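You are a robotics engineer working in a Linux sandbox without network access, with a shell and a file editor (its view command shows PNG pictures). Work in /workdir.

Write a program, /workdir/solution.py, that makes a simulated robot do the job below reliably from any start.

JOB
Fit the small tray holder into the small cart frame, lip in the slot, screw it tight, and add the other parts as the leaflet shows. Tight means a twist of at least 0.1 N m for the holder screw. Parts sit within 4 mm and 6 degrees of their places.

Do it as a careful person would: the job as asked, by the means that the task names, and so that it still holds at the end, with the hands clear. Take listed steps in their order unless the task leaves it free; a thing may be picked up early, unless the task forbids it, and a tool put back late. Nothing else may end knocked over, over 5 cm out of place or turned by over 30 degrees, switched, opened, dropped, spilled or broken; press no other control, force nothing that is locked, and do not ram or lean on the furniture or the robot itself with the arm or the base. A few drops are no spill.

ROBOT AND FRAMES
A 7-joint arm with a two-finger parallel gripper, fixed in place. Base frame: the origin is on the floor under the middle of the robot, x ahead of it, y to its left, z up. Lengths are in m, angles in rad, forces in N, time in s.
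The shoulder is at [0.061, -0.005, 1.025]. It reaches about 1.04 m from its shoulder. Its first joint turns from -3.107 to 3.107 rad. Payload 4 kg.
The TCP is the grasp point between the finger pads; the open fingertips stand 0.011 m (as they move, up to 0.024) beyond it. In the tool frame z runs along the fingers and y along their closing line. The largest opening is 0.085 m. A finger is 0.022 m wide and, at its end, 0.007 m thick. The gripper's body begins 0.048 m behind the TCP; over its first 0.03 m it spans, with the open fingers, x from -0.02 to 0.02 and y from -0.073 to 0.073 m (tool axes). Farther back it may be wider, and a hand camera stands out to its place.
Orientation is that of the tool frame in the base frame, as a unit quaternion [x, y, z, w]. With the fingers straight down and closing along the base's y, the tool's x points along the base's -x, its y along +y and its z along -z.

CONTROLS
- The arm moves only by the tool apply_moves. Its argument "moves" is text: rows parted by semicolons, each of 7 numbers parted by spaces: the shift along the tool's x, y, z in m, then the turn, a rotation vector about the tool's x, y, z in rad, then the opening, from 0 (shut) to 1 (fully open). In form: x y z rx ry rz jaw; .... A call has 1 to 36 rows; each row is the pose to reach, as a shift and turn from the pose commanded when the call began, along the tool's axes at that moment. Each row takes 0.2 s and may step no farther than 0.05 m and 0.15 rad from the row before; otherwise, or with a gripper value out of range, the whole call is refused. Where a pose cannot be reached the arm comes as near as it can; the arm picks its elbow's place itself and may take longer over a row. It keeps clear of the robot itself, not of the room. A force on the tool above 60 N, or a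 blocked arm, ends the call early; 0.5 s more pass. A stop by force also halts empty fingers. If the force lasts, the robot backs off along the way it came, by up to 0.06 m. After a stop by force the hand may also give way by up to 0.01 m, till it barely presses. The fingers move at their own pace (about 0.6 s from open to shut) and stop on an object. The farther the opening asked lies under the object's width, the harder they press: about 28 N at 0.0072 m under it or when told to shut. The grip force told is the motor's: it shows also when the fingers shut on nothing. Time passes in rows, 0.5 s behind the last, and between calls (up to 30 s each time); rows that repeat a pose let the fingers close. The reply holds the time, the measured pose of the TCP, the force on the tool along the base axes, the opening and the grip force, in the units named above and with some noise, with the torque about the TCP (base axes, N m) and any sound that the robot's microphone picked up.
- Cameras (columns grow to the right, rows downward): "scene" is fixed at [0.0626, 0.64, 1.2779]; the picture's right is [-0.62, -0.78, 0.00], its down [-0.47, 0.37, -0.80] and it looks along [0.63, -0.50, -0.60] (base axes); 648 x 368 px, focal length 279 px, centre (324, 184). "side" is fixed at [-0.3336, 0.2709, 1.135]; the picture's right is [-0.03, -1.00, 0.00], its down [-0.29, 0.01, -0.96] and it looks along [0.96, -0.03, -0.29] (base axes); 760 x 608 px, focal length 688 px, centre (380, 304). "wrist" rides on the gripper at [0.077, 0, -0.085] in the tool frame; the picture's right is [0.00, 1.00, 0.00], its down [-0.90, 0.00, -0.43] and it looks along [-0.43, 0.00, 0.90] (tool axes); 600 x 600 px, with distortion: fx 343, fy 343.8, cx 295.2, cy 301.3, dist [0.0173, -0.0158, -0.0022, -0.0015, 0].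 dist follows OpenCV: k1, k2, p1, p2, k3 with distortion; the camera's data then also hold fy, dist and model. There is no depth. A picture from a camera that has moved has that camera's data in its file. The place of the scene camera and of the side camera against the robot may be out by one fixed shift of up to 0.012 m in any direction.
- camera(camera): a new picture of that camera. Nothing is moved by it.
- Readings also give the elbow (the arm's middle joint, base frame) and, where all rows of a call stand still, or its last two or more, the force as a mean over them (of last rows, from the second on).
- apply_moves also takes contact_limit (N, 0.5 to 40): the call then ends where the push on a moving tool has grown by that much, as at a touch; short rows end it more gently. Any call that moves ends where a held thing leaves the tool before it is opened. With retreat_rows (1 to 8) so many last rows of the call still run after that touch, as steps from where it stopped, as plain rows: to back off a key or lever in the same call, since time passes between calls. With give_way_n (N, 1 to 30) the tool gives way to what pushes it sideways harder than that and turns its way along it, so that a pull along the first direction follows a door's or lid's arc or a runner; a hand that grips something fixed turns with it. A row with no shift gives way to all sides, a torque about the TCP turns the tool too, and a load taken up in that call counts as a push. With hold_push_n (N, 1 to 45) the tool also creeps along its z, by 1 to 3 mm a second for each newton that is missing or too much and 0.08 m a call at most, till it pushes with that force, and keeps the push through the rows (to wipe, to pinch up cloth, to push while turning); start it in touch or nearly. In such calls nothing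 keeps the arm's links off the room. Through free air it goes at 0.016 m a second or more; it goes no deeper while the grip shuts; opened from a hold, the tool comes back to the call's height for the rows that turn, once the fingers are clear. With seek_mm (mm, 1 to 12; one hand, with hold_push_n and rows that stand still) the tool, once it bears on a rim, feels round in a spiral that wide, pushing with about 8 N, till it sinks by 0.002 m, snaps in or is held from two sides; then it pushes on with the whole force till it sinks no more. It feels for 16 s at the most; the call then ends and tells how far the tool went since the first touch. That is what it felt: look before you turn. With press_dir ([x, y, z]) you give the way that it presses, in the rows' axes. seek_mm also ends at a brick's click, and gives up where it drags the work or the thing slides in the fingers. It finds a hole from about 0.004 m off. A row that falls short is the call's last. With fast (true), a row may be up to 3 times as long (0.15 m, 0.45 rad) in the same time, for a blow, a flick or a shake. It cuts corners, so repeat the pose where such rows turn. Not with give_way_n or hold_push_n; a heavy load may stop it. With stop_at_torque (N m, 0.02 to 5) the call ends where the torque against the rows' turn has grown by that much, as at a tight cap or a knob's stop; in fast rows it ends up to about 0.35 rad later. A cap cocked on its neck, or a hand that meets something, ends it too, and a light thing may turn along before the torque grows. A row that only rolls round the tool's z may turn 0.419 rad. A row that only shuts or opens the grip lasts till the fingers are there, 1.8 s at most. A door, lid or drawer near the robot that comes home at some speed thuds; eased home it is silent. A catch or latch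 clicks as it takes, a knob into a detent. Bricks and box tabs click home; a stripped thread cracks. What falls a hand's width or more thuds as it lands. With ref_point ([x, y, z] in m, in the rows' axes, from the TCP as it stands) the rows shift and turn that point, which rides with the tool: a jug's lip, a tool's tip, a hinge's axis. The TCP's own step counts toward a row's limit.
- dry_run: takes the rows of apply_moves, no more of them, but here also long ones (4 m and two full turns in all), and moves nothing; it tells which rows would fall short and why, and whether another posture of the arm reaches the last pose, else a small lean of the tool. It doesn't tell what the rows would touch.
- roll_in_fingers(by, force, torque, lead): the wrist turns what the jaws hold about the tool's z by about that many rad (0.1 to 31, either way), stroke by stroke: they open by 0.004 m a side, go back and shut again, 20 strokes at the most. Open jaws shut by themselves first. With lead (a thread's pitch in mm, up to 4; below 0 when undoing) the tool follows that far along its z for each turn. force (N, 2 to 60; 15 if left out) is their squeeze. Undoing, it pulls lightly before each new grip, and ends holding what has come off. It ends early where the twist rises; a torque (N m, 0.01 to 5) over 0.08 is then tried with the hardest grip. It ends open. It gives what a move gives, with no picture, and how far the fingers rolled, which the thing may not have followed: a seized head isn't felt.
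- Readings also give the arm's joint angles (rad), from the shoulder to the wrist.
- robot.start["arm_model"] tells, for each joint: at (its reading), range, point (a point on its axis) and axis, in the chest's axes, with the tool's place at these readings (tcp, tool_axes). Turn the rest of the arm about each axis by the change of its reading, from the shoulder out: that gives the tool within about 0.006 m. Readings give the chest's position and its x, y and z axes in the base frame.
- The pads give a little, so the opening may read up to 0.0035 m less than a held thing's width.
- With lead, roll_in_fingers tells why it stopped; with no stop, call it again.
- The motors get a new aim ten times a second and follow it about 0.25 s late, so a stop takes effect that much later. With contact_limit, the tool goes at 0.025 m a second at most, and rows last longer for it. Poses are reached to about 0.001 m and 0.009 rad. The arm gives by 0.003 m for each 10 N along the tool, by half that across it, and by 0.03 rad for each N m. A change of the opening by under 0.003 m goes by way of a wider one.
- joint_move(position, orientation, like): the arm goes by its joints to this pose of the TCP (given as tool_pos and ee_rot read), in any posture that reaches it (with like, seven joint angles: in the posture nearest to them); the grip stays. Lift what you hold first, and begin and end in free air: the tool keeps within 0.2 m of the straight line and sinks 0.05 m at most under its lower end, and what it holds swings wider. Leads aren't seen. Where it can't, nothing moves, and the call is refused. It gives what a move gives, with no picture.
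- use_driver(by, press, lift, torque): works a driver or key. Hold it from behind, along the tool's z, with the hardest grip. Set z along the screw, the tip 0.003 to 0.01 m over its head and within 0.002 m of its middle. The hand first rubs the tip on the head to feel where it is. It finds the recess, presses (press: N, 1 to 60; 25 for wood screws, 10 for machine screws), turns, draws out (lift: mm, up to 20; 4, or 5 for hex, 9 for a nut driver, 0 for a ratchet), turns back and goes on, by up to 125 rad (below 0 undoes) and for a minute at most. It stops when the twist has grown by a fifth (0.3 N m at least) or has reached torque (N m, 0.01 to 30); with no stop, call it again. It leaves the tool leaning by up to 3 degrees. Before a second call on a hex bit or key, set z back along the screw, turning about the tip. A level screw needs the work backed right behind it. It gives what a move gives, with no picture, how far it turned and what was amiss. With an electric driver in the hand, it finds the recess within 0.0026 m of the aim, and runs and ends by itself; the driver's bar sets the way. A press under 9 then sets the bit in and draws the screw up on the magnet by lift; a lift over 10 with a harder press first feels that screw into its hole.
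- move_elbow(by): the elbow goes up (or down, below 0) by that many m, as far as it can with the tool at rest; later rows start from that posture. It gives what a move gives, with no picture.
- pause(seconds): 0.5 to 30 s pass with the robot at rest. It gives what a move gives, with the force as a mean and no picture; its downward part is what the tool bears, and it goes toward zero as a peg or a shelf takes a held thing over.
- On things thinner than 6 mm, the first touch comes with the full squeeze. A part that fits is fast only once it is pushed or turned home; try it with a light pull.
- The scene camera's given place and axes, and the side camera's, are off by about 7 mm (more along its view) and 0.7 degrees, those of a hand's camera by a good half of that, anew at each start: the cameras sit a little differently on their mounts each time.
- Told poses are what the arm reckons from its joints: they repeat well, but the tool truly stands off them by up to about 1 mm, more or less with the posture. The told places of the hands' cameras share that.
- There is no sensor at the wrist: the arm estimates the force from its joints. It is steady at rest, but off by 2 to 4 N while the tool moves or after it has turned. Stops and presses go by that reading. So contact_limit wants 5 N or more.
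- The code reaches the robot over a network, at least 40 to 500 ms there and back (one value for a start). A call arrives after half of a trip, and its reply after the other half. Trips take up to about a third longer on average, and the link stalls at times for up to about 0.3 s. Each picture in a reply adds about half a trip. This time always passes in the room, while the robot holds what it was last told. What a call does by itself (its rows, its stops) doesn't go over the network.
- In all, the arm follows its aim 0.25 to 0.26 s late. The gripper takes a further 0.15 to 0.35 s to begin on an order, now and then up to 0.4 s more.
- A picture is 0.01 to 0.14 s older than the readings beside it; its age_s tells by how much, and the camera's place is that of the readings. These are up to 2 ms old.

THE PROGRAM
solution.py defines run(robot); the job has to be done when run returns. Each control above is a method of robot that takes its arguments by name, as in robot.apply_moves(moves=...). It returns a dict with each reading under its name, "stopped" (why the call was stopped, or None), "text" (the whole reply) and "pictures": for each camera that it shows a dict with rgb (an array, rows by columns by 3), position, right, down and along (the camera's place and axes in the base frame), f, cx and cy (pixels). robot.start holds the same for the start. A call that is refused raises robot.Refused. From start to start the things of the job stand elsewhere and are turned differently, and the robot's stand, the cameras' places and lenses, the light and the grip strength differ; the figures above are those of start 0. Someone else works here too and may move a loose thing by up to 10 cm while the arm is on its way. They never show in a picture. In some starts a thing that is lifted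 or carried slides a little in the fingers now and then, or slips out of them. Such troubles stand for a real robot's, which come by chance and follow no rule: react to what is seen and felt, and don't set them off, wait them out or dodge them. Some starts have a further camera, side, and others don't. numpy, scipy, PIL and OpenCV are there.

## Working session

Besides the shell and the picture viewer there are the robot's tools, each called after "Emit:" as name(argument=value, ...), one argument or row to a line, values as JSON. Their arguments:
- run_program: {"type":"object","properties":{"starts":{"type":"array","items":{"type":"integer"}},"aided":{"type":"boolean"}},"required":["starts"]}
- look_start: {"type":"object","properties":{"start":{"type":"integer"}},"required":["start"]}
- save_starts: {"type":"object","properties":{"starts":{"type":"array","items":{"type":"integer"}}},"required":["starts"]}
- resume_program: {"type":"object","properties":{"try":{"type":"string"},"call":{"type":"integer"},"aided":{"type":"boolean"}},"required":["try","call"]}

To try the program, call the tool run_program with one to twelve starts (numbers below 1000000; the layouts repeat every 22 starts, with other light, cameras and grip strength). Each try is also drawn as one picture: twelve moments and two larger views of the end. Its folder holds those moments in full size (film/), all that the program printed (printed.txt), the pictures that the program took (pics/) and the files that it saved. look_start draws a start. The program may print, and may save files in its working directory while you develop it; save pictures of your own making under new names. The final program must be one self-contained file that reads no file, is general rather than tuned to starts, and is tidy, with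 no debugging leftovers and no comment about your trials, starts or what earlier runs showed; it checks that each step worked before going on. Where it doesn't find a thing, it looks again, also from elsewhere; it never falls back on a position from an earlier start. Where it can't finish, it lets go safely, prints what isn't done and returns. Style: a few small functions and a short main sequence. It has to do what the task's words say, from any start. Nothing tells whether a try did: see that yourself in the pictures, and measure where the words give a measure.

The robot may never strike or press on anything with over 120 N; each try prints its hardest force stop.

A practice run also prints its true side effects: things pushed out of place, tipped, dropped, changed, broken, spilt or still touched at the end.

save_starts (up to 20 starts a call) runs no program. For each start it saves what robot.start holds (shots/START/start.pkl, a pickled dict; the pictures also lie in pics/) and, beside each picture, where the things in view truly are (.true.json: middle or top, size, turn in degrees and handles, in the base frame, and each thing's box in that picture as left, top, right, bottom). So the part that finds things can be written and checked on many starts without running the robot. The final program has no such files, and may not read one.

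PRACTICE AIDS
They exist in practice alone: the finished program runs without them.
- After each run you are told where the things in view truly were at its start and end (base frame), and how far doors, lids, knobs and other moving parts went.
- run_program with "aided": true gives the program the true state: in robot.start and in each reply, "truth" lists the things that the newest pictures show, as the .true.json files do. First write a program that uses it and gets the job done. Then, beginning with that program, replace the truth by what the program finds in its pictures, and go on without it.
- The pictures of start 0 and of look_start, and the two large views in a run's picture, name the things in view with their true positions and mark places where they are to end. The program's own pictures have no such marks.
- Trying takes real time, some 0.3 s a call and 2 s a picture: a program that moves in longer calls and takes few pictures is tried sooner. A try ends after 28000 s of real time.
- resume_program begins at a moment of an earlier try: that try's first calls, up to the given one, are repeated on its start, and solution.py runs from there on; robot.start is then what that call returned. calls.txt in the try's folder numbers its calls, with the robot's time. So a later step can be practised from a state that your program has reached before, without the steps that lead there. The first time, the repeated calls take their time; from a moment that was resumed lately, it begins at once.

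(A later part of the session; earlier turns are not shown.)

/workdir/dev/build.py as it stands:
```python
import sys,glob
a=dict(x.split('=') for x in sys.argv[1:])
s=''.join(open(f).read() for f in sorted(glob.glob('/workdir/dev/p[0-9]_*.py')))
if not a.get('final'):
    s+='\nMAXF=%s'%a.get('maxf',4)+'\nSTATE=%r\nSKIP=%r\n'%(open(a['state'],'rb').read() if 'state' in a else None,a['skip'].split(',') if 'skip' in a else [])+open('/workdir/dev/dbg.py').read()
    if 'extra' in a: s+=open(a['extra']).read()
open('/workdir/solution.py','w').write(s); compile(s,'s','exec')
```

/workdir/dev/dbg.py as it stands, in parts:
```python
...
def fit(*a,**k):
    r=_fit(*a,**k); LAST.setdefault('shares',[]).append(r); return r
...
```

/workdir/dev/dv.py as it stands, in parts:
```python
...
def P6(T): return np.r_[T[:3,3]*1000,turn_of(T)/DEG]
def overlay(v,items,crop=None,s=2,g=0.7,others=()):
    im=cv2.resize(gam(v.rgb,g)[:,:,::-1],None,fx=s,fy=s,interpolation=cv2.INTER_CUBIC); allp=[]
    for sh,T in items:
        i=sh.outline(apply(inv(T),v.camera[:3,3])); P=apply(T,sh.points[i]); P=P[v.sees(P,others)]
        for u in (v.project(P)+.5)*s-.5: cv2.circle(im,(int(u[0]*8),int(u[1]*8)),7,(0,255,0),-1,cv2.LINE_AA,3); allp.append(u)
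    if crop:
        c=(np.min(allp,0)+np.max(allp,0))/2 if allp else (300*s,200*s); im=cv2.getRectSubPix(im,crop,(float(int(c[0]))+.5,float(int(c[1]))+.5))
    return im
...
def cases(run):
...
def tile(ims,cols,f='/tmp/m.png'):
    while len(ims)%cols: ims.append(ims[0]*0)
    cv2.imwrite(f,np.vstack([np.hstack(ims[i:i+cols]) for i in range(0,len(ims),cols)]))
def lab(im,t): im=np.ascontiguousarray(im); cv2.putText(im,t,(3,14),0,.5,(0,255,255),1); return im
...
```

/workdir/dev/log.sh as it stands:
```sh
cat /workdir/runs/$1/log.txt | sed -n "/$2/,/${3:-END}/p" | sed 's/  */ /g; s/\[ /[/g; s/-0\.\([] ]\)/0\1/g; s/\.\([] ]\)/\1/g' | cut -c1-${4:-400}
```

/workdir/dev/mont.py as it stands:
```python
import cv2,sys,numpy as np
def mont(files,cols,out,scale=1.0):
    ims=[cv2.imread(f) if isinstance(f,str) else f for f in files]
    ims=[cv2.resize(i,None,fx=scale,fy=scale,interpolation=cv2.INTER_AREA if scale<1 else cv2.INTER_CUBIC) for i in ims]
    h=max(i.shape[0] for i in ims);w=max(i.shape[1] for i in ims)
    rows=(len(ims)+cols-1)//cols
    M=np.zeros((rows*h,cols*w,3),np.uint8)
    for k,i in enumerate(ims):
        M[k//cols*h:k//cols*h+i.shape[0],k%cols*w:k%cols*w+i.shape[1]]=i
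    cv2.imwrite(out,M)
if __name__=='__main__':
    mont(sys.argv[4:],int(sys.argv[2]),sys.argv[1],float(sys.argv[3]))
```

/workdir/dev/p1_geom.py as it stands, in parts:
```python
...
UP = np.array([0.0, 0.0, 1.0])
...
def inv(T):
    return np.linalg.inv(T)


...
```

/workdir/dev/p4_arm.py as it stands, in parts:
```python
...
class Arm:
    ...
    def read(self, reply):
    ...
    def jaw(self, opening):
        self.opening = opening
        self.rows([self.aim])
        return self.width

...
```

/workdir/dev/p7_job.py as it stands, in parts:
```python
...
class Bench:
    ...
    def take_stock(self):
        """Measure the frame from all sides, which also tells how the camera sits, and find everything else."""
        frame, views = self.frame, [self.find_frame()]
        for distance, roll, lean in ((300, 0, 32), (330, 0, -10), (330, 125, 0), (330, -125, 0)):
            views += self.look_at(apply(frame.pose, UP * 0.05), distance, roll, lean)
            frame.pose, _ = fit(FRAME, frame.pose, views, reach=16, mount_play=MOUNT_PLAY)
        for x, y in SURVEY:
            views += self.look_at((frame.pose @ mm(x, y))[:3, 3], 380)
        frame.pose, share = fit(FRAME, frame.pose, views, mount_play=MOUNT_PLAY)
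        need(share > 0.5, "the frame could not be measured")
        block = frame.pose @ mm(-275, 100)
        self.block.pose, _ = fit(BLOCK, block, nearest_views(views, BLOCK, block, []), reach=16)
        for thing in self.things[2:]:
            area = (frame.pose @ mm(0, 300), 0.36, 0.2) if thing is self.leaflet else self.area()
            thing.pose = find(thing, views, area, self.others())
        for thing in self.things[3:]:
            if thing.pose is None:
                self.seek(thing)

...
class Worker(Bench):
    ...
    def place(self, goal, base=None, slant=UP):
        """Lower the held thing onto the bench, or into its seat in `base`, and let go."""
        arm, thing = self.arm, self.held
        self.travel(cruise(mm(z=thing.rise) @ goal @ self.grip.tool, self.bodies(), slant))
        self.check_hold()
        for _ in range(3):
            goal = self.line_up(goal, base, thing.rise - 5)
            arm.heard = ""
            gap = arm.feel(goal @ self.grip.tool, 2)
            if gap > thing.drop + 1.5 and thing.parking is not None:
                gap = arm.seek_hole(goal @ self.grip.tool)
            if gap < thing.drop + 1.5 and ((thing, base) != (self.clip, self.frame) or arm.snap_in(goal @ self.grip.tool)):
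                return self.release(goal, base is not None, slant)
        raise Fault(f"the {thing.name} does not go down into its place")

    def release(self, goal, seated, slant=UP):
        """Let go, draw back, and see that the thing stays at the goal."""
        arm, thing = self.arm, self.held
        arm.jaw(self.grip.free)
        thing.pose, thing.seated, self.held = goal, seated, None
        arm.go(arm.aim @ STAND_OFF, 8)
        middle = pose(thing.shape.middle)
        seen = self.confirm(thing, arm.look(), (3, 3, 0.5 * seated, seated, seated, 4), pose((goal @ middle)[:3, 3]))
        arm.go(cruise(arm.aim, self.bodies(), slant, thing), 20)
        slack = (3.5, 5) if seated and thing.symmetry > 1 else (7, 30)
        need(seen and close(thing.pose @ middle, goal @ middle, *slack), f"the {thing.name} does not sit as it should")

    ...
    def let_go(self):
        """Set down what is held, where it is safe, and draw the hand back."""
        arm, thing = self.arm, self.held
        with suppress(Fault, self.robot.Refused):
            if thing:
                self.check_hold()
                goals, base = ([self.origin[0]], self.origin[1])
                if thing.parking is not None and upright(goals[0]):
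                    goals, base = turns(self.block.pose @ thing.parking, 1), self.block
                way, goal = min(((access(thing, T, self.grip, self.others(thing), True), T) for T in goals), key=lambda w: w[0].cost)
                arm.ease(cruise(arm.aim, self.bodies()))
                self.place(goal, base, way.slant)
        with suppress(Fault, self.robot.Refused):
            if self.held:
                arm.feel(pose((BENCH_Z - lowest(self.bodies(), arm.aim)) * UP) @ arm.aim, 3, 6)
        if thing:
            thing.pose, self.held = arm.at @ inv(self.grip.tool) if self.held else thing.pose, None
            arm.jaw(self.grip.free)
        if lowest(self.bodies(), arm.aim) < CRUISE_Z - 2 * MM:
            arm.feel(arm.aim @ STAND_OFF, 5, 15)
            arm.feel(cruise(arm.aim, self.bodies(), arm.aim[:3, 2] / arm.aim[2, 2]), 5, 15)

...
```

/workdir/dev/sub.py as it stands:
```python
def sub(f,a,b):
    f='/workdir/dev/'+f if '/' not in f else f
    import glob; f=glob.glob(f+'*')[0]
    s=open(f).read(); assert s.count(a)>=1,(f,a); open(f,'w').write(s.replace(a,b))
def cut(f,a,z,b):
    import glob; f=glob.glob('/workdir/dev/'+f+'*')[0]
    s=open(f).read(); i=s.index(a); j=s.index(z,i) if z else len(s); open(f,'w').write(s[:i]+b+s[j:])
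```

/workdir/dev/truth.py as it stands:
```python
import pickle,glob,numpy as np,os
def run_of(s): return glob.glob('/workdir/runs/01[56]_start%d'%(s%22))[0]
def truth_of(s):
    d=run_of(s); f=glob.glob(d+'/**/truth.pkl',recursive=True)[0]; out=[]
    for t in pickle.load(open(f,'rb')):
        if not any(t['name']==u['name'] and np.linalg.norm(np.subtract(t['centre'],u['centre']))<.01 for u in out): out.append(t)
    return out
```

View /tmp/m.png

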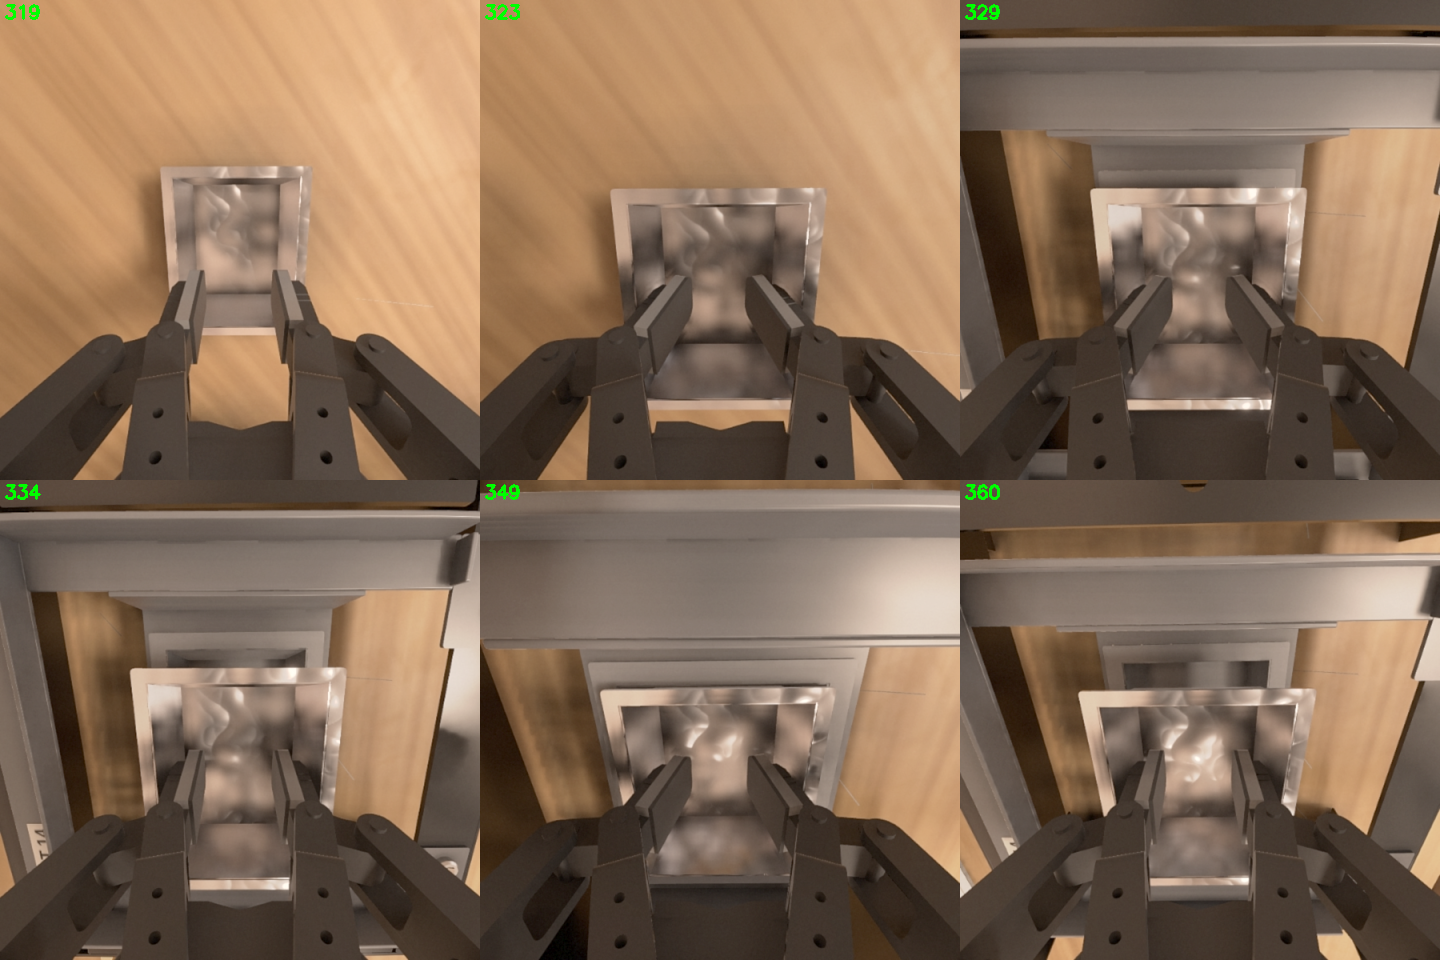

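```bash
cd /workdir && cat > /tmp/e.py <<'E'
exec(open('/workdir/dev/sub.py').read())
sub('p7_','''        arm, thing = self.arm, self.held
        arm.jaw(self.grip.free)
        thing.pose, thing.seated, self.held = goal, seated, None
''','''        arm, thing = self.arm, self.held
        self.unclasp()
        thing.pose, thing.seated = goal, seated
''')
sub('p7_','''    def release(self, goal, seated, slant=UP):''','''    def unclasp(self):
        """Take the fingers off the held thing; from a spread grip they go in and part of the way out again."""
        for opening in [self.grip.free - 12] * bool(self.grip.squeeze) + [self.grip.free]:
            self.arm.jaw(opening)
        self.held = None

    def release(self, goal, seated, slant=UP):''')
sub('p7_','''            thing.pose, self.held = arm.at @ inv(self.grip.tool) if self.held else thing.pose, None
            arm.jaw(self.grip.free)
''','''            thing.pose = arm.at @ inv(self.grip.tool) if self.held else thing.pose
            self.unclasp()
''')
sub('p7_','((300, 0, 32), (330, 0, -10), (330, 125, 0), (330, -125, 0))','((330, 55, -10), (330, -125, 0), (330, 125, 0), (300, 0, 32))')
E
python /tmp/e.py; python dev/build.py skip=screw maxf=2
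```

```text
(no output)
```

Emit:
run_program(
  starts=[0,19,21,14,8,12],
  aided=true,
)

```text
start 0: the program ran to its end; ended at 419 s after 204 calls; force stops 0; side effects: none; picture: runs/043_start0/film.png
truly, at the start (base frame, m): small tray holder middle [0.283, 0.402, 0.769], turned -38.0 degrees; grease cup middle [0.605, 0.047, 0.755], turned 129.0 degrees; foil insert middle [0.787, -0.012, 0.756], turned 98.0 degrees; small drip tray middle [0.757, 0.229, 0.763], turned 154.0 degrees; drain strainer middle [0.521, 0.264, 0.754], turned -140.0 degrees; holder screw middle [0.598, 0.487, 0.751], turned 141.0 degrees; holder screw middle [0.592, 0.34, 0.751], turned -101.0 degrees; hose clip middle [0.468, 0.613, 0.757], turned 4.0 degrees
truly, at the end (base frame, m): small tray holder middle [0.519, 0.297, 0.816], turned -45.0 degrees; grease cup middle [0.522, 0.299, 0.776], turned 135.0 degrees; foil insert middle [0.52, 0.299, 0.779], turned 135.0 degrees; small drip tray middle [0.521, 0.3, 0.83], turned -45.0 degrees; drain strainer middle [0.52, 0.3, 0.816], turned -139.0 degrees; holder screw middle [0.598, 0.487, 0.751], turned 141.0 degrees; holder screw middle [0.345, 0.614, 0.755], turned -68.0 degrees; hose clip middle [0.595, 0.224, 0.834], turned -44.0 degrees
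END calls 204 []

start 19: the program ran to its end; ended at 290 s after 130 calls; force stops 0; side effects: gc liner is still touched; picture: runs/043_start19/film.png
truly, at the start (base frame, m): small tray holder middle [0.496, -0.002, 0.769], turned -88.0 degrees; grease cup middle [0.506, -0.491, 0.755], turned 138.0 degrees; foil insert middle [0.446, -0.701, 0.756], turned 54.0 degrees; small drip tray middle [0.719, -0.601, 0.763], turned -116.0 degrees; drain strainer middle [0.595, -0.236, 0.754], turned 122.0 degrees; holder screw middle [0.63, 0.032, 0.751], turned 68.0 degrees; holder screw middle [0.741, 0.052, 0.751], turned -90.0 degrees; hose clip middle [0.743, 0.093, 0.749], turned 177.0 degrees; cross screwdriver middle [0.629, 0.188, 0.755], turned -1.0 degrees
truly, at the end (base frame, m): small tray holder middle [0.577, -0.257, 0.816], turned -90.0 degrees; grease cup middle [0.58, -0.257, 0.776], turned 90.0 degrees; foil insert middle [0.427, -0.664, 0.878], turned 20.0 degrees; small drip tray middle [0.719, -0.601, 0.763], turned -116.0 degrees; drain strainer middle [0.679, -0.049, 0.761], turned 153.0 degrees; holder screw middle [0.741, 0.052, 0.751], turned -90.0 degrees; hose clip middle [0.743, 0.093, 0.749], turned 177.0 degrees; caster fork middle [0.537, -1.048, 0.76], turned -90.0 degrees
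END calls 130 ['@102 the foil insert is not where it was', '@130 the foil insert does not sit as it should', 'CRASH']

start 21: the program ran to its end; ended at 288 s after 131 calls; force stops 0; side effects: gc liner is still touched; picture: runs/043_start21/film.png
truly, at the start (base frame, m): small tray holder middle [0.341, 0.302, 0.769], turned -58.0 degrees; grease cup middle [0.618, -0.072, 0.755], turned 112.0 degrees; foil insert middle [0.704, -0.195, 0.756], turned -27.0 degrees; small drip tray middle [0.857, -0.039, 0.763], turned -121.0 degrees; drain strainer middle [0.657, 0.118, 0.754], turned -23.0 degrees; holder screw middle [0.497, 0.499, 0.751], turned -37.0 degrees; holder screw middle [0.524, 0.567, 0.751], turned -84.0 degrees; hose clip middle [0.585, 0.432, 0.757], turned -92.0 degrees
truly, at the end (base frame, m): small tray holder middle [0.589, 0.156, 0.816], turned -45.0 degrees; grease cup middle [0.593, 0.158, 0.776], turned 135.0 degrees; foil insert middle [0.705, -0.195, 0.873], turned -27.0 degrees; small drip tray middle [0.857, -0.039, 0.763], turned -121.0 degrees; drain strainer middle [0.515, 0.374, 0.761], turned 66.0 degrees; holder screw middle [0.497, 0.499, 0.751], turned -37.0 degrees; holder screw middle [0.524, 0.567, 0.751], turned -84.0 degrees; hose clip middle [0.585, 0.432, 0.757], turned -92.0 degrees
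END calls 131 ['@61 the tray holder is not where it was', '@131 the foil insert does not sit as it should', 'CRASH']

start 14: the program ran to its end; ended at 150 s after 65 calls; force stops 0; side effects: none; picture: runs/043_start14/film.png
truly, at the start (base frame, m): small tray holder middle [0.537, -0.081, 0.769], turned -130.0 degrees; grease cup middle [0.205, -0.356, 0.755], turned 136.0 degrees; foil insert middle [0.134, -0.483, 0.756], turned 138.0 degrees; small drip tray middle [0.315, -0.575, 0.763], turned -92.0 degrees; drain strainer middle [0.476, -0.244, 0.754], turned 157.0 degrees; holder screw middle [0.777, -0.063, 0.751], turned -27.0 degrees; holder screw middle [0.638, -0.358, 0.751], turned -115.0 degrees; hose clip middle [0.703, -0.298, 0.757], turned 130.0 degrees; cross screwdriver middle [0.623, 0.014, 0.755], turned -45.0 degrees
truly, at the end (base frame, m): small tray holder middle [0.537, -0.081, 0.769], turned -130.0 degrees; grease cup middle [0.205, -0.356, 0.755], turned 136.0 degrees; foil insert middle [0.134, -0.483, 0.756], turned 138.0 degrees; small drip tray middle [0.315, -0.575, 0.763], turned -92.0 degrees; drain strainer middle [0.757, -0.227, 0.753], turned -68.0 degrees; holder screw middle [0.777, -0.063, 0.751], turned -27.0 degrees; holder screw middle [0.638, -0.358, 0.751], turned -115.0 degrees; hose clip middle [0.703, -0.298, 0.757], turned 130.0 degrees; cross screwdriver middle [0.623, 0.014, 0.755], turned -45.0 degrees; grease catcher leaflet middle [0.655, -0.554, 0.873], turned -134.0 degrees
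END calls 65 ['@45 the strainer is not where it was', '@65 the strainer left the fingers', 'CRASH']

start 8: the program ran to its end; ended at 199 s after 90 calls; force stops 0; side effects: none; picture: runs/043_start8/film.png
truly, at the start (base frame, m): small tray holder middle [0.126, 0.472, 0.769], turned 70.0 degrees; grease cup middle [0.339, 0.337, 0.755], turned 150.0 degrees; foil insert middle [0.447, 0.098, 0.756], turned -152.0 degrees; small drip tray middle [0.627, 0.177, 0.763], turned 117.0 degrees; drain strainer middle [0.207, 0.787, 0.754], turned -117.0 degrees; holder screw middle [0.395, 0.423, 0.751], turned 65.0 degrees; holder screw middle [0.351, 0.447, 0.751], turned 25.0 degrees; hose clip middle [0.318, 0.666, 0.749], turned 73.0 degrees; grease catcher leaflet middle [0.604, 0.586, 0.873], turned -51.0 degrees
truly, at the end (base frame, m): small tray holder middle [0.126, 0.472, 0.769], turned 70.0 degrees; grease cup middle [0.339, 0.337, 0.755], turned 150.0 degrees; foil insert middle [0.447, 0.098, 0.756], turned -152.0 degrees; small drip tray middle [0.627, 0.177, 0.763], turned 117.0 degrees; drain strainer middle [0.207, 0.787, 0.754], turned -117.0 degrees; holder screw middle [0.236, 0.655, 0.755], turned 94.0 degrees; holder screw middle [0.204, 0.684, 0.755], turned -9.0 degrees; hose clip middle [0.318, 0.666, 0.749], turned 73.0 degrees; grease catcher leaflet middle [0.604, 0.586, 0.873], turned -51.0 degrees
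END calls 90 ['@82 the hand cannot get at the grease cup', '@90 the hand cannot get at the grease cup', 'CRASH']

start 12: the program ran to its end; ended at 417 s after 207 calls; force stops 0; side effects: none; picture: runs/043_start12/film.png
truly, at the start (base frame, m): small tray holder middle [0.445, 0.185, 0.769], turned 87.0 degrees; grease cup middle [0.545, -0.139, 0.755], turned 151.0 degrees; foil insert middle [0.538, -0.561, 0.756], turned -97.0 degrees; small drip tray middle [0.458, -0.354, 0.763], turned -153.0 degrees; drain strainer middle [0.538, 0.046, 0.754], turned -108.0 degrees; holder screw middle [0.513, -0.046, 0.751], turned -127.0 degrees; holder screw middle [0.755, 0.229, 0.751], turned 50.0 degrees; hose clip middle [0.664, -0.116, 0.757], turned -103.0 degrees
truly, at the end (base frame, m): small tray holder middle [0.527, -0.106, 0.816], turned -90.0 degrees; grease cup middle [0.53, -0.106, 0.776], turned 90.0 degrees; foil insert middle [0.53, -0.106, 0.779], turned 90.0 degrees; small drip tray middle [0.53, -0.106, 0.83], turned -90.0 degrees; drain strainer middle [0.53, -0.107, 0.816], turned 161.0 degrees; holder screw middle [0.755, 0.229, 0.751], turned 50.0 degrees; hose clip middle [0.664, -0.116, 0.757], turned -103.0 degrees; grease catcher leaflet middle [0.862, -0.09, 0.873], turned -87.0 degrees
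END calls 207 ['@142 the foil insert does not sit as it should', '@207 the hand cannot get at the hose clip', 'CRASH']
```

```bash
cd /workdir; sh dev/log.sh 043_start19 "lay in the foil" END 200; sh dev/log.sh 043_start21 "lay in the foil" END 200;  sh dev/log.sh 043_start12 "lay in the foil" END 200; sh dev/log.sh 043_start14 "F \[" END 200; sh dev/log.sh 043_start0 "lay in the foil" END 200
```

```text
== lay in the foil insert @99 t=194 cpu=27
 @99 pick foil insert [444.4 -133 0 ] y144 t0.0 roll/lean [25 0 20] w 63
 @102 confirm foil insert 0.08 moved [-0.9 -3.5 0 0 0 -1.7] [444.4 -133 0 ] y144 t0.0 TRUE d[-16.3 -51.4 -0.5] t0
 @102 FAULT the foil insert is not where it was
 w 53.5 f 0.1
 match foil insert [426.9 -185.5 0 ] y140 t0.0 0.97/0.63 
 @110 SEEK foil insert [426.9 -185.5 0 ] y140 t0.0
 @110 pick foil insert [426.9 -185.5 0 ] y140 t0.0 roll/lean [24 0 10] w 63
 @113 confirm foil insert 0.90 moved [-0.4 0 0 0 0 0 ] [427.2 -185.8 0 ] y140 t0.0 TRUE d[1 1.4 -0.5] t0
 @117 confirm foil insert 0.54 moved [0.6 1.3 0 0 0 0.5] [426 -186.4 0 ] y141 t0.0 TRUE d[2.2 1 2.5] t0
 w 67.5 f 0.1
 @119 place [427 -145.5 0 ] y110 t0.0 roll/lean [-9 0 10]
 @121 hold foil insert w68.0 ['0.46', '0.84', '0.67', '0.40', '0.42'] [-0.1 -0.1 -0.1 0.1 0 -0.1] USED [-1.3 -0.4 2 0.3 -0.2 -0.2] TRUE d[1.6 1.3 0.6] t0
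 @123 hold foil insert w68.0 ['0.79', '0.86', '0.68', '0.46', '0.52'] [-0.1 0.1 0 0 0 0 ] TRUE d[0.8 1.1 0.2] t0
 release at [427.3 -145.3 0 ] y110 t0.2
 @129 confirm foil insert 0.11 moved [-1.2 1.6 0 0 0 4 ] [427 -145.5 0 ] y110 t0.0 TRUE d[-5.7 -0.9 45.5] t0
 @130 FAULT the foil insert does not sit as it should
ion.py", line 1122, in <lambda>
 ("lay in the foil insert", lambda: w.attempt(w.put, w.foil, w.holder, mm(z=-25.3))),
 File "solution.py", line 1050, in attempt
 self.seek(thing)
 b=before(s,*a,**k) if before else None
 File "solution.py", line 1188, in _stop
 if len(FAULTS)>=MAXF: raise RuntimeError('dev stop')
RuntimeError: dev stop
END calls 130 cpu 58 ['@102 the foil insert is not where it was', '@130 the foil insert does not sit as it should', 'CRASH']
== lay in the foil insert @111 t=227 cpu=32
 @111 pick foil insert [330.8 -167 0 ] y18 t0.0 roll/lean [-10 0 0] w 43
 @114 confirm foil insert 0.86 moved [-0.6 -1 0 0 0 0 ] [330.6 -168.1 0 ] y18 t0.0 TRUE d[-1.1 1.1 -0.5] t0
 @118 confirm foil insert 0.39 moved [-0.7 -0.4 0 0 0 0.1] [330.6 -168.1 0 ] y18 t0.0 TRUE d[-0.4 0.4 1.5] t0
 w 48.0 f 0.0
 @120 place [330.8 -167 0 ] y18 t0.0 roll/lean [-10 0 0]
 @122 hold foil insert w48.0 ['0.64', '0.89', '0.30', '0.16', '0.43'] [-0.2 0 0.3 0 0 0 ] USED [0 0 1 0 0 0] TRUE d[-1.2 1 -0.6] t0
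 @124 hold foil insert w48.0 ['0.80', '0.90', '0.79', '0.15', '0.45'] [-0.3 -0.2 0.3 0 0 -0.1] TRUE d[-0.6 0.5 -0.4] t0
 release at [331.1 -166.6 0 ] y18 t0.1
 @130 confirm foil insert 0.15 moved [-2.9 -2.6 0 0 0 -0.5] [330.8 -167 0 ] y18 t0.0 TRUE d[-0.7 0.6 45.5] t0
 @131 FAULT the foil insert does not sit as it should
ion.py", line 1122, in <lambda>
 ("lay in the foil insert", lambda: w.attempt(w.put, w.foil, w.holder, mm(z=-25.3))),
 File "solution.py", line 1050, in attempt
 self.seek(thing)
 b=before(s,*a,**k) if before else None
 File "solution.py", line 1188, in _stop
 if len(FAULTS)>=MAXF: raise RuntimeError('dev stop')
RuntimeError: dev stop
END calls 131 cpu 59 ['@61 the tray holder is not where it was', '@131 the foil insert does not sit as it should', 'CRASH']
== lay in the foil insert @122 t=255 cpu=30
 @122 pick foil insert [454.6 8.3 0 ] y173 t0.0 roll/lean [43 0 10] w 63
 @125 confirm foil insert 0.99 moved [-0.1 0 0 0 0 -0.1] [454.7 8.3 0 ] y173 t0.0 TRUE d[0.5 -0.2 -0.5] t0
 @129 confirm foil insert 0.53 moved [-0.9 1.2 0 0 0 0 ] [455.5 7 0 ] y173 t0.0 TRUE d[-1.2 1.1 2.5] t0
 w 67.2 f 0.1
 @131 place [414.6 8.4 0 ] y173 t0.0 roll/lean [41 0 10]
 @133 hold foil insert w67.6 ['0.50', '0.83', '0.71', '0.48', '0.47'] [0 0 0 0 0 0] USED [1.3 -0.4 2.4 0.3 -0.3 -0.1] TRUE d[0 -0.3 0 ] t0
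 @135 hold foil insert w67.6 ['0.81', '0.83', '0.67', '0.46', '0.66'] [0 0 0 0.1 0 0 ] TRUE d[0.6 0.1 -0.4] t0
 release at [414.5 8.7 0.3] y173 t0.3
 @141 confirm foil insert 0.18 moved [-1.5 5.3 0 0 0 -0.1] [414.6 8.4 0 ] y173 t0.0 TRUE d[-0.4 -7.2 44.5] t0
 @142 FAULT the foil insert does not sit as it should
 @143 apply_moves [369.9 22.7 253.7] [-1.0, -2.3, -2.3] 0.0851 {'heard': 'thud'}
 @144 move_elbow [370.6 22.1 253.9] [-1.7, -1.1, -0.8] 0.0851 {'out of reach, approached as far as the arm can': 'row 1'}
 match foil insert [387.3 18.4 0 ] y95 t0.0 0.91/0.58 
 @149 SEEK foil insert [387.3 18.4 0 ] y95 t0.0
 @149 pick foil insert [387.3 18.4 0 ] y95 t0.0 roll/lean [51 0 0] w 43
 @152 confirm foil insert 0.92 moved [0.3 -0.2 0 0 0 0 ] [387.5 18.7 0 ] y95 t0.0 TRUE d[-0.3 -0.4 -0.5] t0
 @156 confirm foil insert 0.60 moved [-0.8 -0.5 0 0 0 0 ] [388.1 18 0 ] y95 t0.0 TRUE d[-0.9 0.3 1.5] t0
 w 49.2 f 0.0
 @158 place [0.1 1 22.3] y0 t0.0 roll/lean [-77 0 0]
 @160 hold foil insert w49.7 ['0.57', '0.94', '0.71', '0.13', '0.34'] [0.1 0 0.1 0 0.3 0 ] USED [1.1 0.6 1.7 -0.3 0 0.3] TRUE d[0.2 0.5 0.2] t0
 @162 hold foil insert w49.7 ['0.93', '0.92', '0.78', '0.35', '0.42'] [0 0 -0.1 0 0 0 ] TRUE d[0.1 0.1 -0.5] t0
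 @162 confirm tray holder 0.47 moved [0.2 -0.4 0 0 0 0 ] [0.1 1 47.6] y0 t0.0 TRUE d[0.1 0.6 -0.2] t0
 release at [0.6 1.3 22.5] y0 t0.2
 @168 confirm foil insert 0.90 moved [-0.5 -0.2 0.1 0 0.7 0.1] [-0.5 0.8 22.4] y0 t0.7 TRUE d[0.5 0.3 0.1] t0
== lay on the drip tray @169 t=348 cpu=34
 @169 pick drip tray [247.8 -71.2 0 ] y-64 t0.0 roll/lean [65 0 0] w 12
 @172 confirm drip tray 0.84 moved [-0.5 -0.2 0 0 0 0.1] [247.4 -70.9 0 ] y-63 t0.0 TRUE d[0.6 -0.5 0.4] t0
 @176 confirm drip tray 0.84 moved [0.5 -0.2 0 0 0 -0.2] [247.5 -71.4 0 ] y-64 t0.0 TRUE d[0.6 0 0.4] t0
 w 12.4 f 21.2
 @178 place [0.1 1.1 66.5] y0 t0.0 roll/lean [104 0 0]
 @180 hold drip tray w12.4 ['0.84', '0.86', '0.86', '0.44', '0.45'] [0 -0.2 -0.5 -0.3 0 0 ] TRUE d[-0.4 0.5 0.5] t1
 @182 hold drip tray w12.4 ['0.78', '0.86', '0.85', '0.48', '0.51'] [0.1 -0.3 -0.6 -0.3 0 -0.1] TRUE d[0.4 0.6 0 ] t1
 @182 confirm tray holder 0.89 moved [0.8 0.2 0 0 0 0 ] [0.9 1.2 47.6] y0 t0.0 TRUE d[-0.7 0.4 -0.2] t0
 release at [0.5 1.3 67.2] y0 t0.4
 @187 confirm drip tray 0.87 moved [0 -0.2 -0.6 0.2 0.2 0.1] [0.9 1 65.9] y0 t0.3 TRUE d[-0.8 0.2 1.5] t0
== put in the strainer @188 t=383 cpu=35
 @188 pick strainer [-152.3 9.2 0 ] y0 t0.0 roll/lean [84 0 0] w 14
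 @191 confirm strainer 0.95 moved [0.6 0.3 0 0 0 2.8] [-151.8 9.5 0 ] y3 t0.0 TRUE d[0 -0.1 0 ] t0
 @195 confirm strainer 0.88 moved [0 -0.7 0 0 0 -0.1] [-151.7 8.8 0 ] y3 t0.0 TRUE d[-0.1 0.6 0 ] t0
 w 13.6 f 20.8
 @197 place [0.9 1 60.9] y-90 t0.3 roll/lean [13 0 0]
 @199 hold strainer w13.6 ['0.95', '0.92', '0.94', '0.94', '0.91'] [0 -0.1 0 0 0 0 ] TRUE d[-0.2 0.8 0.1] t0
 @201 hold strainer w13.6 ['0.92', '0.89', '0.89', '0.85', '0.91'] [-0.1 0.2 -0.1 0 0 0 ] TRUE d[0.5 0.4 0.1] t0
 @201 confirm drip tray 0.83 moved [-0.5 -0.2 0 0 0 -0.1] [0.4 0.8 65.9] y0 t0.3 TRUE d[-0.2 0.4 1.5] t0
 release at [0.5 1.1 61.6] y-90 t0.3
 @206 confirm strainer 0.98 moved [-0.2 0.3 -0.1 -0.3 -0.5 0.8] [0.6 1 60.8] y-89 t0.6 TRUE d[0.4 0.1 1.2] t0
== push in the hose clip @207 t=417 cpu=36
 @207 FAULT the hand cannot get at the hose clip
olution.py", line 1125, in <lambda>
 ("push in the hose clip", lambda: w.attempt(w.put, w.clip, w.frame, CLIP_HOLE))]
 File "solution.py", line 1050, in attempt
 self.seek(thing)
 b=before(s,*a,**k) if before else None
 File "solution.py", line 1188, in _stop
 if len(FAULTS)>=MAXF: raise RuntimeError('dev stop')
RuntimeError: dev stop
END calls 207 cpu 38 ['@142 the foil insert does not sit as it should', '@207 the hand cannot get at the hose clip', 'CRASH']
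 F [440.3 -307.7 740 0 0 -135 ] M [1.6 0.5 -4.2 0 0 0.5]
== clear the frame @41 t=72 cpu=26
 @41 pick strainer [-70.8 -20.5 0 ] y3 t0.0 roll/lean [78 0 10] w 14
 @43 move_elbow [-58.6 -20 147.5] [3.4, -2.8, -0.5] 0.0273 {'out of reach, approached as far as the arm can': 'row 1'}
 @45 confirm strainer 0.04 moved [5.2 -3.5 0 0 0 0.4] [-70.8 -20.5 0 ] y3 t0.0 TRUE d[52.8 -23.2 0 ] t0
 @45 FAULT the strainer is not where it was
 w 27.3 f 0.1
 match strainer [-18 -43.6 0 ] y-1 t0.0 0.79/0.53 
 @54 SEEK strainer [-18 -43.6 0 ] y-1 t0.0
 @54 pick strainer [-18 -43.6 0 ] y-1 t0.0 roll/lean [4 0 0] w 14
 @57 confirm strainer 0.93 moved [0.1 -0.3 0 0 0 2 ] [-17.9 -43.8 0 ] y1 t0.0 TRUE d[-0.1 0 0 ] t0
 @61 confirm strainer 0.95 moved [-0.5 0.5 0 0 0 -1.1] [-18.4 -43.3 0 ] y-1 t0.0 TRUE d[0.4 -0.4 0 ] t0
 w 14.0 f 22.8
 @63 place [-206.8 100.5 7 ] y0 t0.0 roll/lean [-8 0 0]
 @64 apply_moves [-206.8 99.5 164.7] [-2.4, 0.1, -0.7] 0.0 {'heard': 'thud'}
 @65 FAULT the strainer left the fingers
 @65 hold strainer w0.0 ['0.04', '0.11', '0.09', '0.12', '0.04'] [0 0 0 0 0 0] TRUE d[-71.7 89.1 -123 ] t127
, line 1065, in clear_frame
 self.attempt(self.set_aside, min(inside, key=ease_of_grip) if inside[1:] else inside[0])
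 File "solution.py", line 1050, in attempt
 self.seek(thing)
 b=before(s,*a,**k) if before else None
 File "solution.py", line 1188, in _stop
 if len(FAULTS)>=MAXF: raise RuntimeError('dev stop')
RuntimeError: dev stop
END calls 65 cpu 29 ['@45 the strainer is not where it was', '@65 the strainer left the fingers', 'CRASH']
== lay in the foil insert @118 t=254 cpu=32
 @118 pick foil insert [408.8 -30.9 0 ] y143 t0.0 roll/lean [-81 0 10] w 43
 @121 confirm foil insert 0.97 moved [0.3 -0.1 0 0 0 -0.1] [408.6 -30.6 0 ] y143 t0.0 TRUE d[1.9 -0.6 -0.5] t0
 @125 confirm foil insert 0.42 moved [1.4 -0.2 0 0 0 0.3] [408.6 -30.6 0 ] y143 t0.0 TRUE d[1.1 0.1 2.5] t0
 w 48.3 f 0.0
 @127 place [0.9 1.4 22 ] y180 t0.1 roll/lean [-79 0 10]
 @129 hold foil insert w48.9 ['0.21', '0.92', '0.79', '0.52', '0.61'] [0 0 0.1 0 0 0 ] USED [1.2 -0.1 1.6 0.1 -0.3 0.4] TRUE d[1.4 0 -0.2] t0
 @131 hold foil insert w48.9 ['0.86', '0.94', '0.79', '0.46', '0.50'] [0.2 0.1 0.1 0 0 0 ] TRUE d[1.5 0.1 0.9] t0
 @131 confirm tray holder 0.52 moved [-0.3 -0.7 0 0 0 0 ] [0.5 0.7 47.3] y-0 t0.1 TRUE d[2 1.2 0.1] t0
 release at [-0.1 0.7 21.9] y180 t0.1
 @137 confirm foil insert 0.90 moved [1.3 0.6 0 0.5 0 0.1] [-0.8 0.1 21.9] y-180 t0.5 TRUE d[2.6 0.3 0.6] t0
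== lay on the drip tray @138 t=296 cpu=33
 @138 pick drip tray [216.5 117.7 0 ] y-161 t0.0 roll/lean [-48 0 20] w 12
 @141 confirm drip tray 0.83 moved [0.3 -0.3 0 0 0 -0.2] [216.1 117.9 0 ] y-161 t0.0 TRUE d[3 0.4 0.4] t0
 @145 confirm drip tray 0.85 moved [0.2 -0.3 0 0 0 0.1] [215.8 118.1 0 ] y-161 t0.0 TRUE d[2.6 0.9 0.4] t0
 w 12.3 f 27.5
 @147 place [0.5 0.7 66.2] y-0 t0.1 roll/lean [104 0 20]
 @150 move_elbow [7.9 -67.3 181.2] [0.5, 3.2, -0.4] 0.0123 {'out of reach, approached as far as the arm can': 'row 1'}
 @151 hold drip tray w12.3 ['0.73', '0.91', '0.92', '0.42', '0.40'] [-0.2 -0.4 -0.9 -0.5 0 0.1] USED [-0.3 -0.2 -2 -0.4 -0.4 0.3] TRUE d[0.6 0.1 0.8] t1
 @153 hold drip tray w12.3 ['0.91', '0.92', '0.92', '0.88', '0.41'] [-0.7 -0.3 -0.2 -0.1 0.2 0.2] TRUE d[0 -0.2 0.4] t1
 @153 confirm tray holder 0.88 moved [1.9 1.1 0 0 0 0 ] [2.4 1.8 47.3] y-0 t0.1 TRUE d[0.2 0.1 0.1] t0
 release at [2.5 2.6 66.9] y0 t0.2
 @158 confirm drip tray 0.91 moved [-1.2 0.1 -0.1 0.1 -0.1 0 ] [1.2 2 66 ] y-0 t0.1 TRUE d[0.7 0 1.3] t0
== put in the strainer @159 t=336 cpu=34
 @159 pick strainer [-206 100.6 7.4] y29 t0.5 roll/lean [5 1 0] w 14
 @162 confirm strainer 0.99 moved [-0.1 0.1 0 0 0 -0.3] [-206.2 100.7 7.4] y29 t0.5 TRUE d[1.6 0.7 -0.4] t0
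 @166 confirm strainer 0.97 moved [-0.4 -0.6 0 0 0 3.4] [-206.3 99.9 7.4] y32 t0.5 TRUE d[1.7 1.4 -0.4] t0
 w 13.5 f 28.0
 @168 place [1.2 2 61 ] y-0 t0.1 roll/lean [-7 0 0]
 @170 hold strainer w13.5 ['0.90', '0.94', '0.96', '0.94', '0.82'] [0 0 0 0 0 0] TRUE d[1.4 1.1 -0.1] t1
 @172 hold strainer w13.5 ['0.90', '0.88', '0.92', '0.90', '0.89'] [0.1 -0.1 0 0 0 0 ] TRUE d[1.3 0.7 0 ] t1
 @172 confirm drip tray 0.83 moved [-1 -1 0 0 0 0.1] [0.1 1 66 ] y0 t0.1 TRUE d[1.7 1 1.3] t0
 release at [0.1 1.1 62.6] y0 t0.1
 @180 confirm strainer 0.98 moved [0 -0.4 0.2 0 -0.1 1.1] [0.1 0.6 61.2] y1 t0.2 TRUE d[1 0.7 0.8] t0
== push in the hose clip @181 t=376 cpu=35
 @181 pick hose clip [-258.5 185.4 0 ] y49 t0.0 roll/lean [-53 0 10] w 27.4
 @184 confirm hose clip 0.83 moved [-0.2 -0.1 0 0 0 0.5] [-258.6 185.1 0 ] y49 t0.0 TRUE d[1.9 1.2 -0.2] t0
 @188 confirm hose clip 0.82 moved [-0.2 0.2 0 0 0 -0.3] [-258.8 185.2 0 ] y49 t0.0 TRUE d[1.5 1.9 0.8] t0
 w 27.9 f 27.9
 @190 place [106 0 75.4] y0 t0.0 roll/lean [-68 0 10]
 @192 move_elbow [102.8 0.1 169.3] [0.3, 0.4, -0.3] 0.0279 {'out of reach, approached as far as the arm can': 'row 1'}
 @193 hold hose clip w27.9 ['0.77', '0.83', '0.84', '0.84', '0.62'] [0.2 -0.1 -0.1 0 0 0 ] TRUE d[2.2 -0.6 -0.4] t0
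 @195 hold hose clip w27.9 ['0.71', '0.75', '0.75', '0.76', '0.65'] [0.1 -0.2 -0.1 0 0 0 ] TRUE d[2.6 -0.5 0.6] t0
 @195 confirm frame 0.79 moved [-0.3 0 0 0 0 0 ] [0 0 0] y-0 t0.0 
 @197 apply_moves [102.6 0.4 123.5] [1.8, 0.6, 3.5] 0.0279 {'heard': 'snap'}
 release at [106.3 0.4 76.4] y0 t0.1
 @202 confirm hose clip 0.71 moved [1.1 0.6 0.7 0.2 -2.3 3 ] [107.1 0.6 76.1] y3 t2.3 TRUE d[1.8 -0.1 0.6] t0
END calls 204 cpu 36 []
```

```bash
cd /workdir && cat > /tmp/a.py <<'E'
exec(open('/workdir/dev/dv.py').read())
ims=[]
for r in ('042_start0','042_start19','042_start21','043_start12'):
    cs=cases(r)
    for nm in ('grease cup','tray holder'):
      L=[c for c in cs if c.kind=='confirm' and c.name==nm and (inv(c.F)@c.T)[2,3]>.015]
      c=L[0] if nm=='grease cup' else L[2]
      v=c.view(); T,s=fit(c.shape,c.T,[v],c.others,(3,3,0,0,0,4),reach=12)
      ims.append(lab(overlay(v,[(c.shape,T)],crop=(480,440),s=2 if nm=='grease cup' else .8,others=c.others),'%s %d %.2f %s'%(r,c.n,s,P6(inv(c.T)@T)[:2].round(1))))
tile(ims[::2]+ims[1::2],4)
E
python /tmp/a.py
```

```text
Traceback (most recent call last):
  File "/tmp/a.py", line 7, in <module>
    c=L[0] if nm=='grease cup' else L[2]
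                                    ~^^^
IndexError: list index out of range
```

View /tmp/m.png

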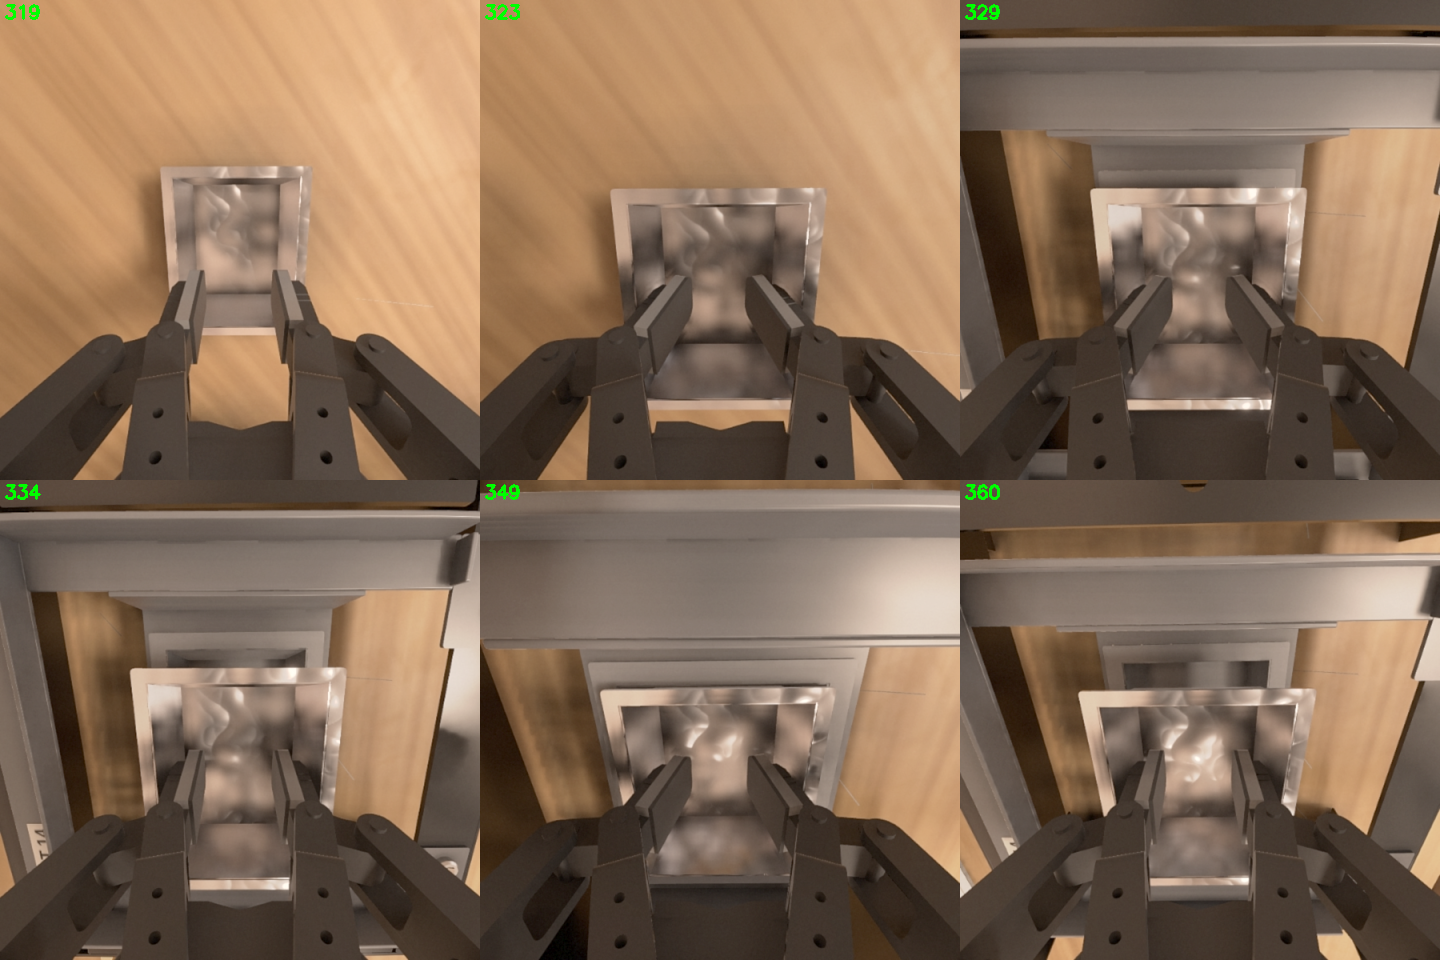

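```bash
cd /workdir && sed -i 's/else L\[2\]/else L[1]/; s/crop=(480,440),s=2 if nm==.grease cup. else .8/crop=(400,360),s=1.6 if nm=="grease cup" else .65/' /tmp/a.py && python /tmp/a.py && echo ok
```

```text
ok
```

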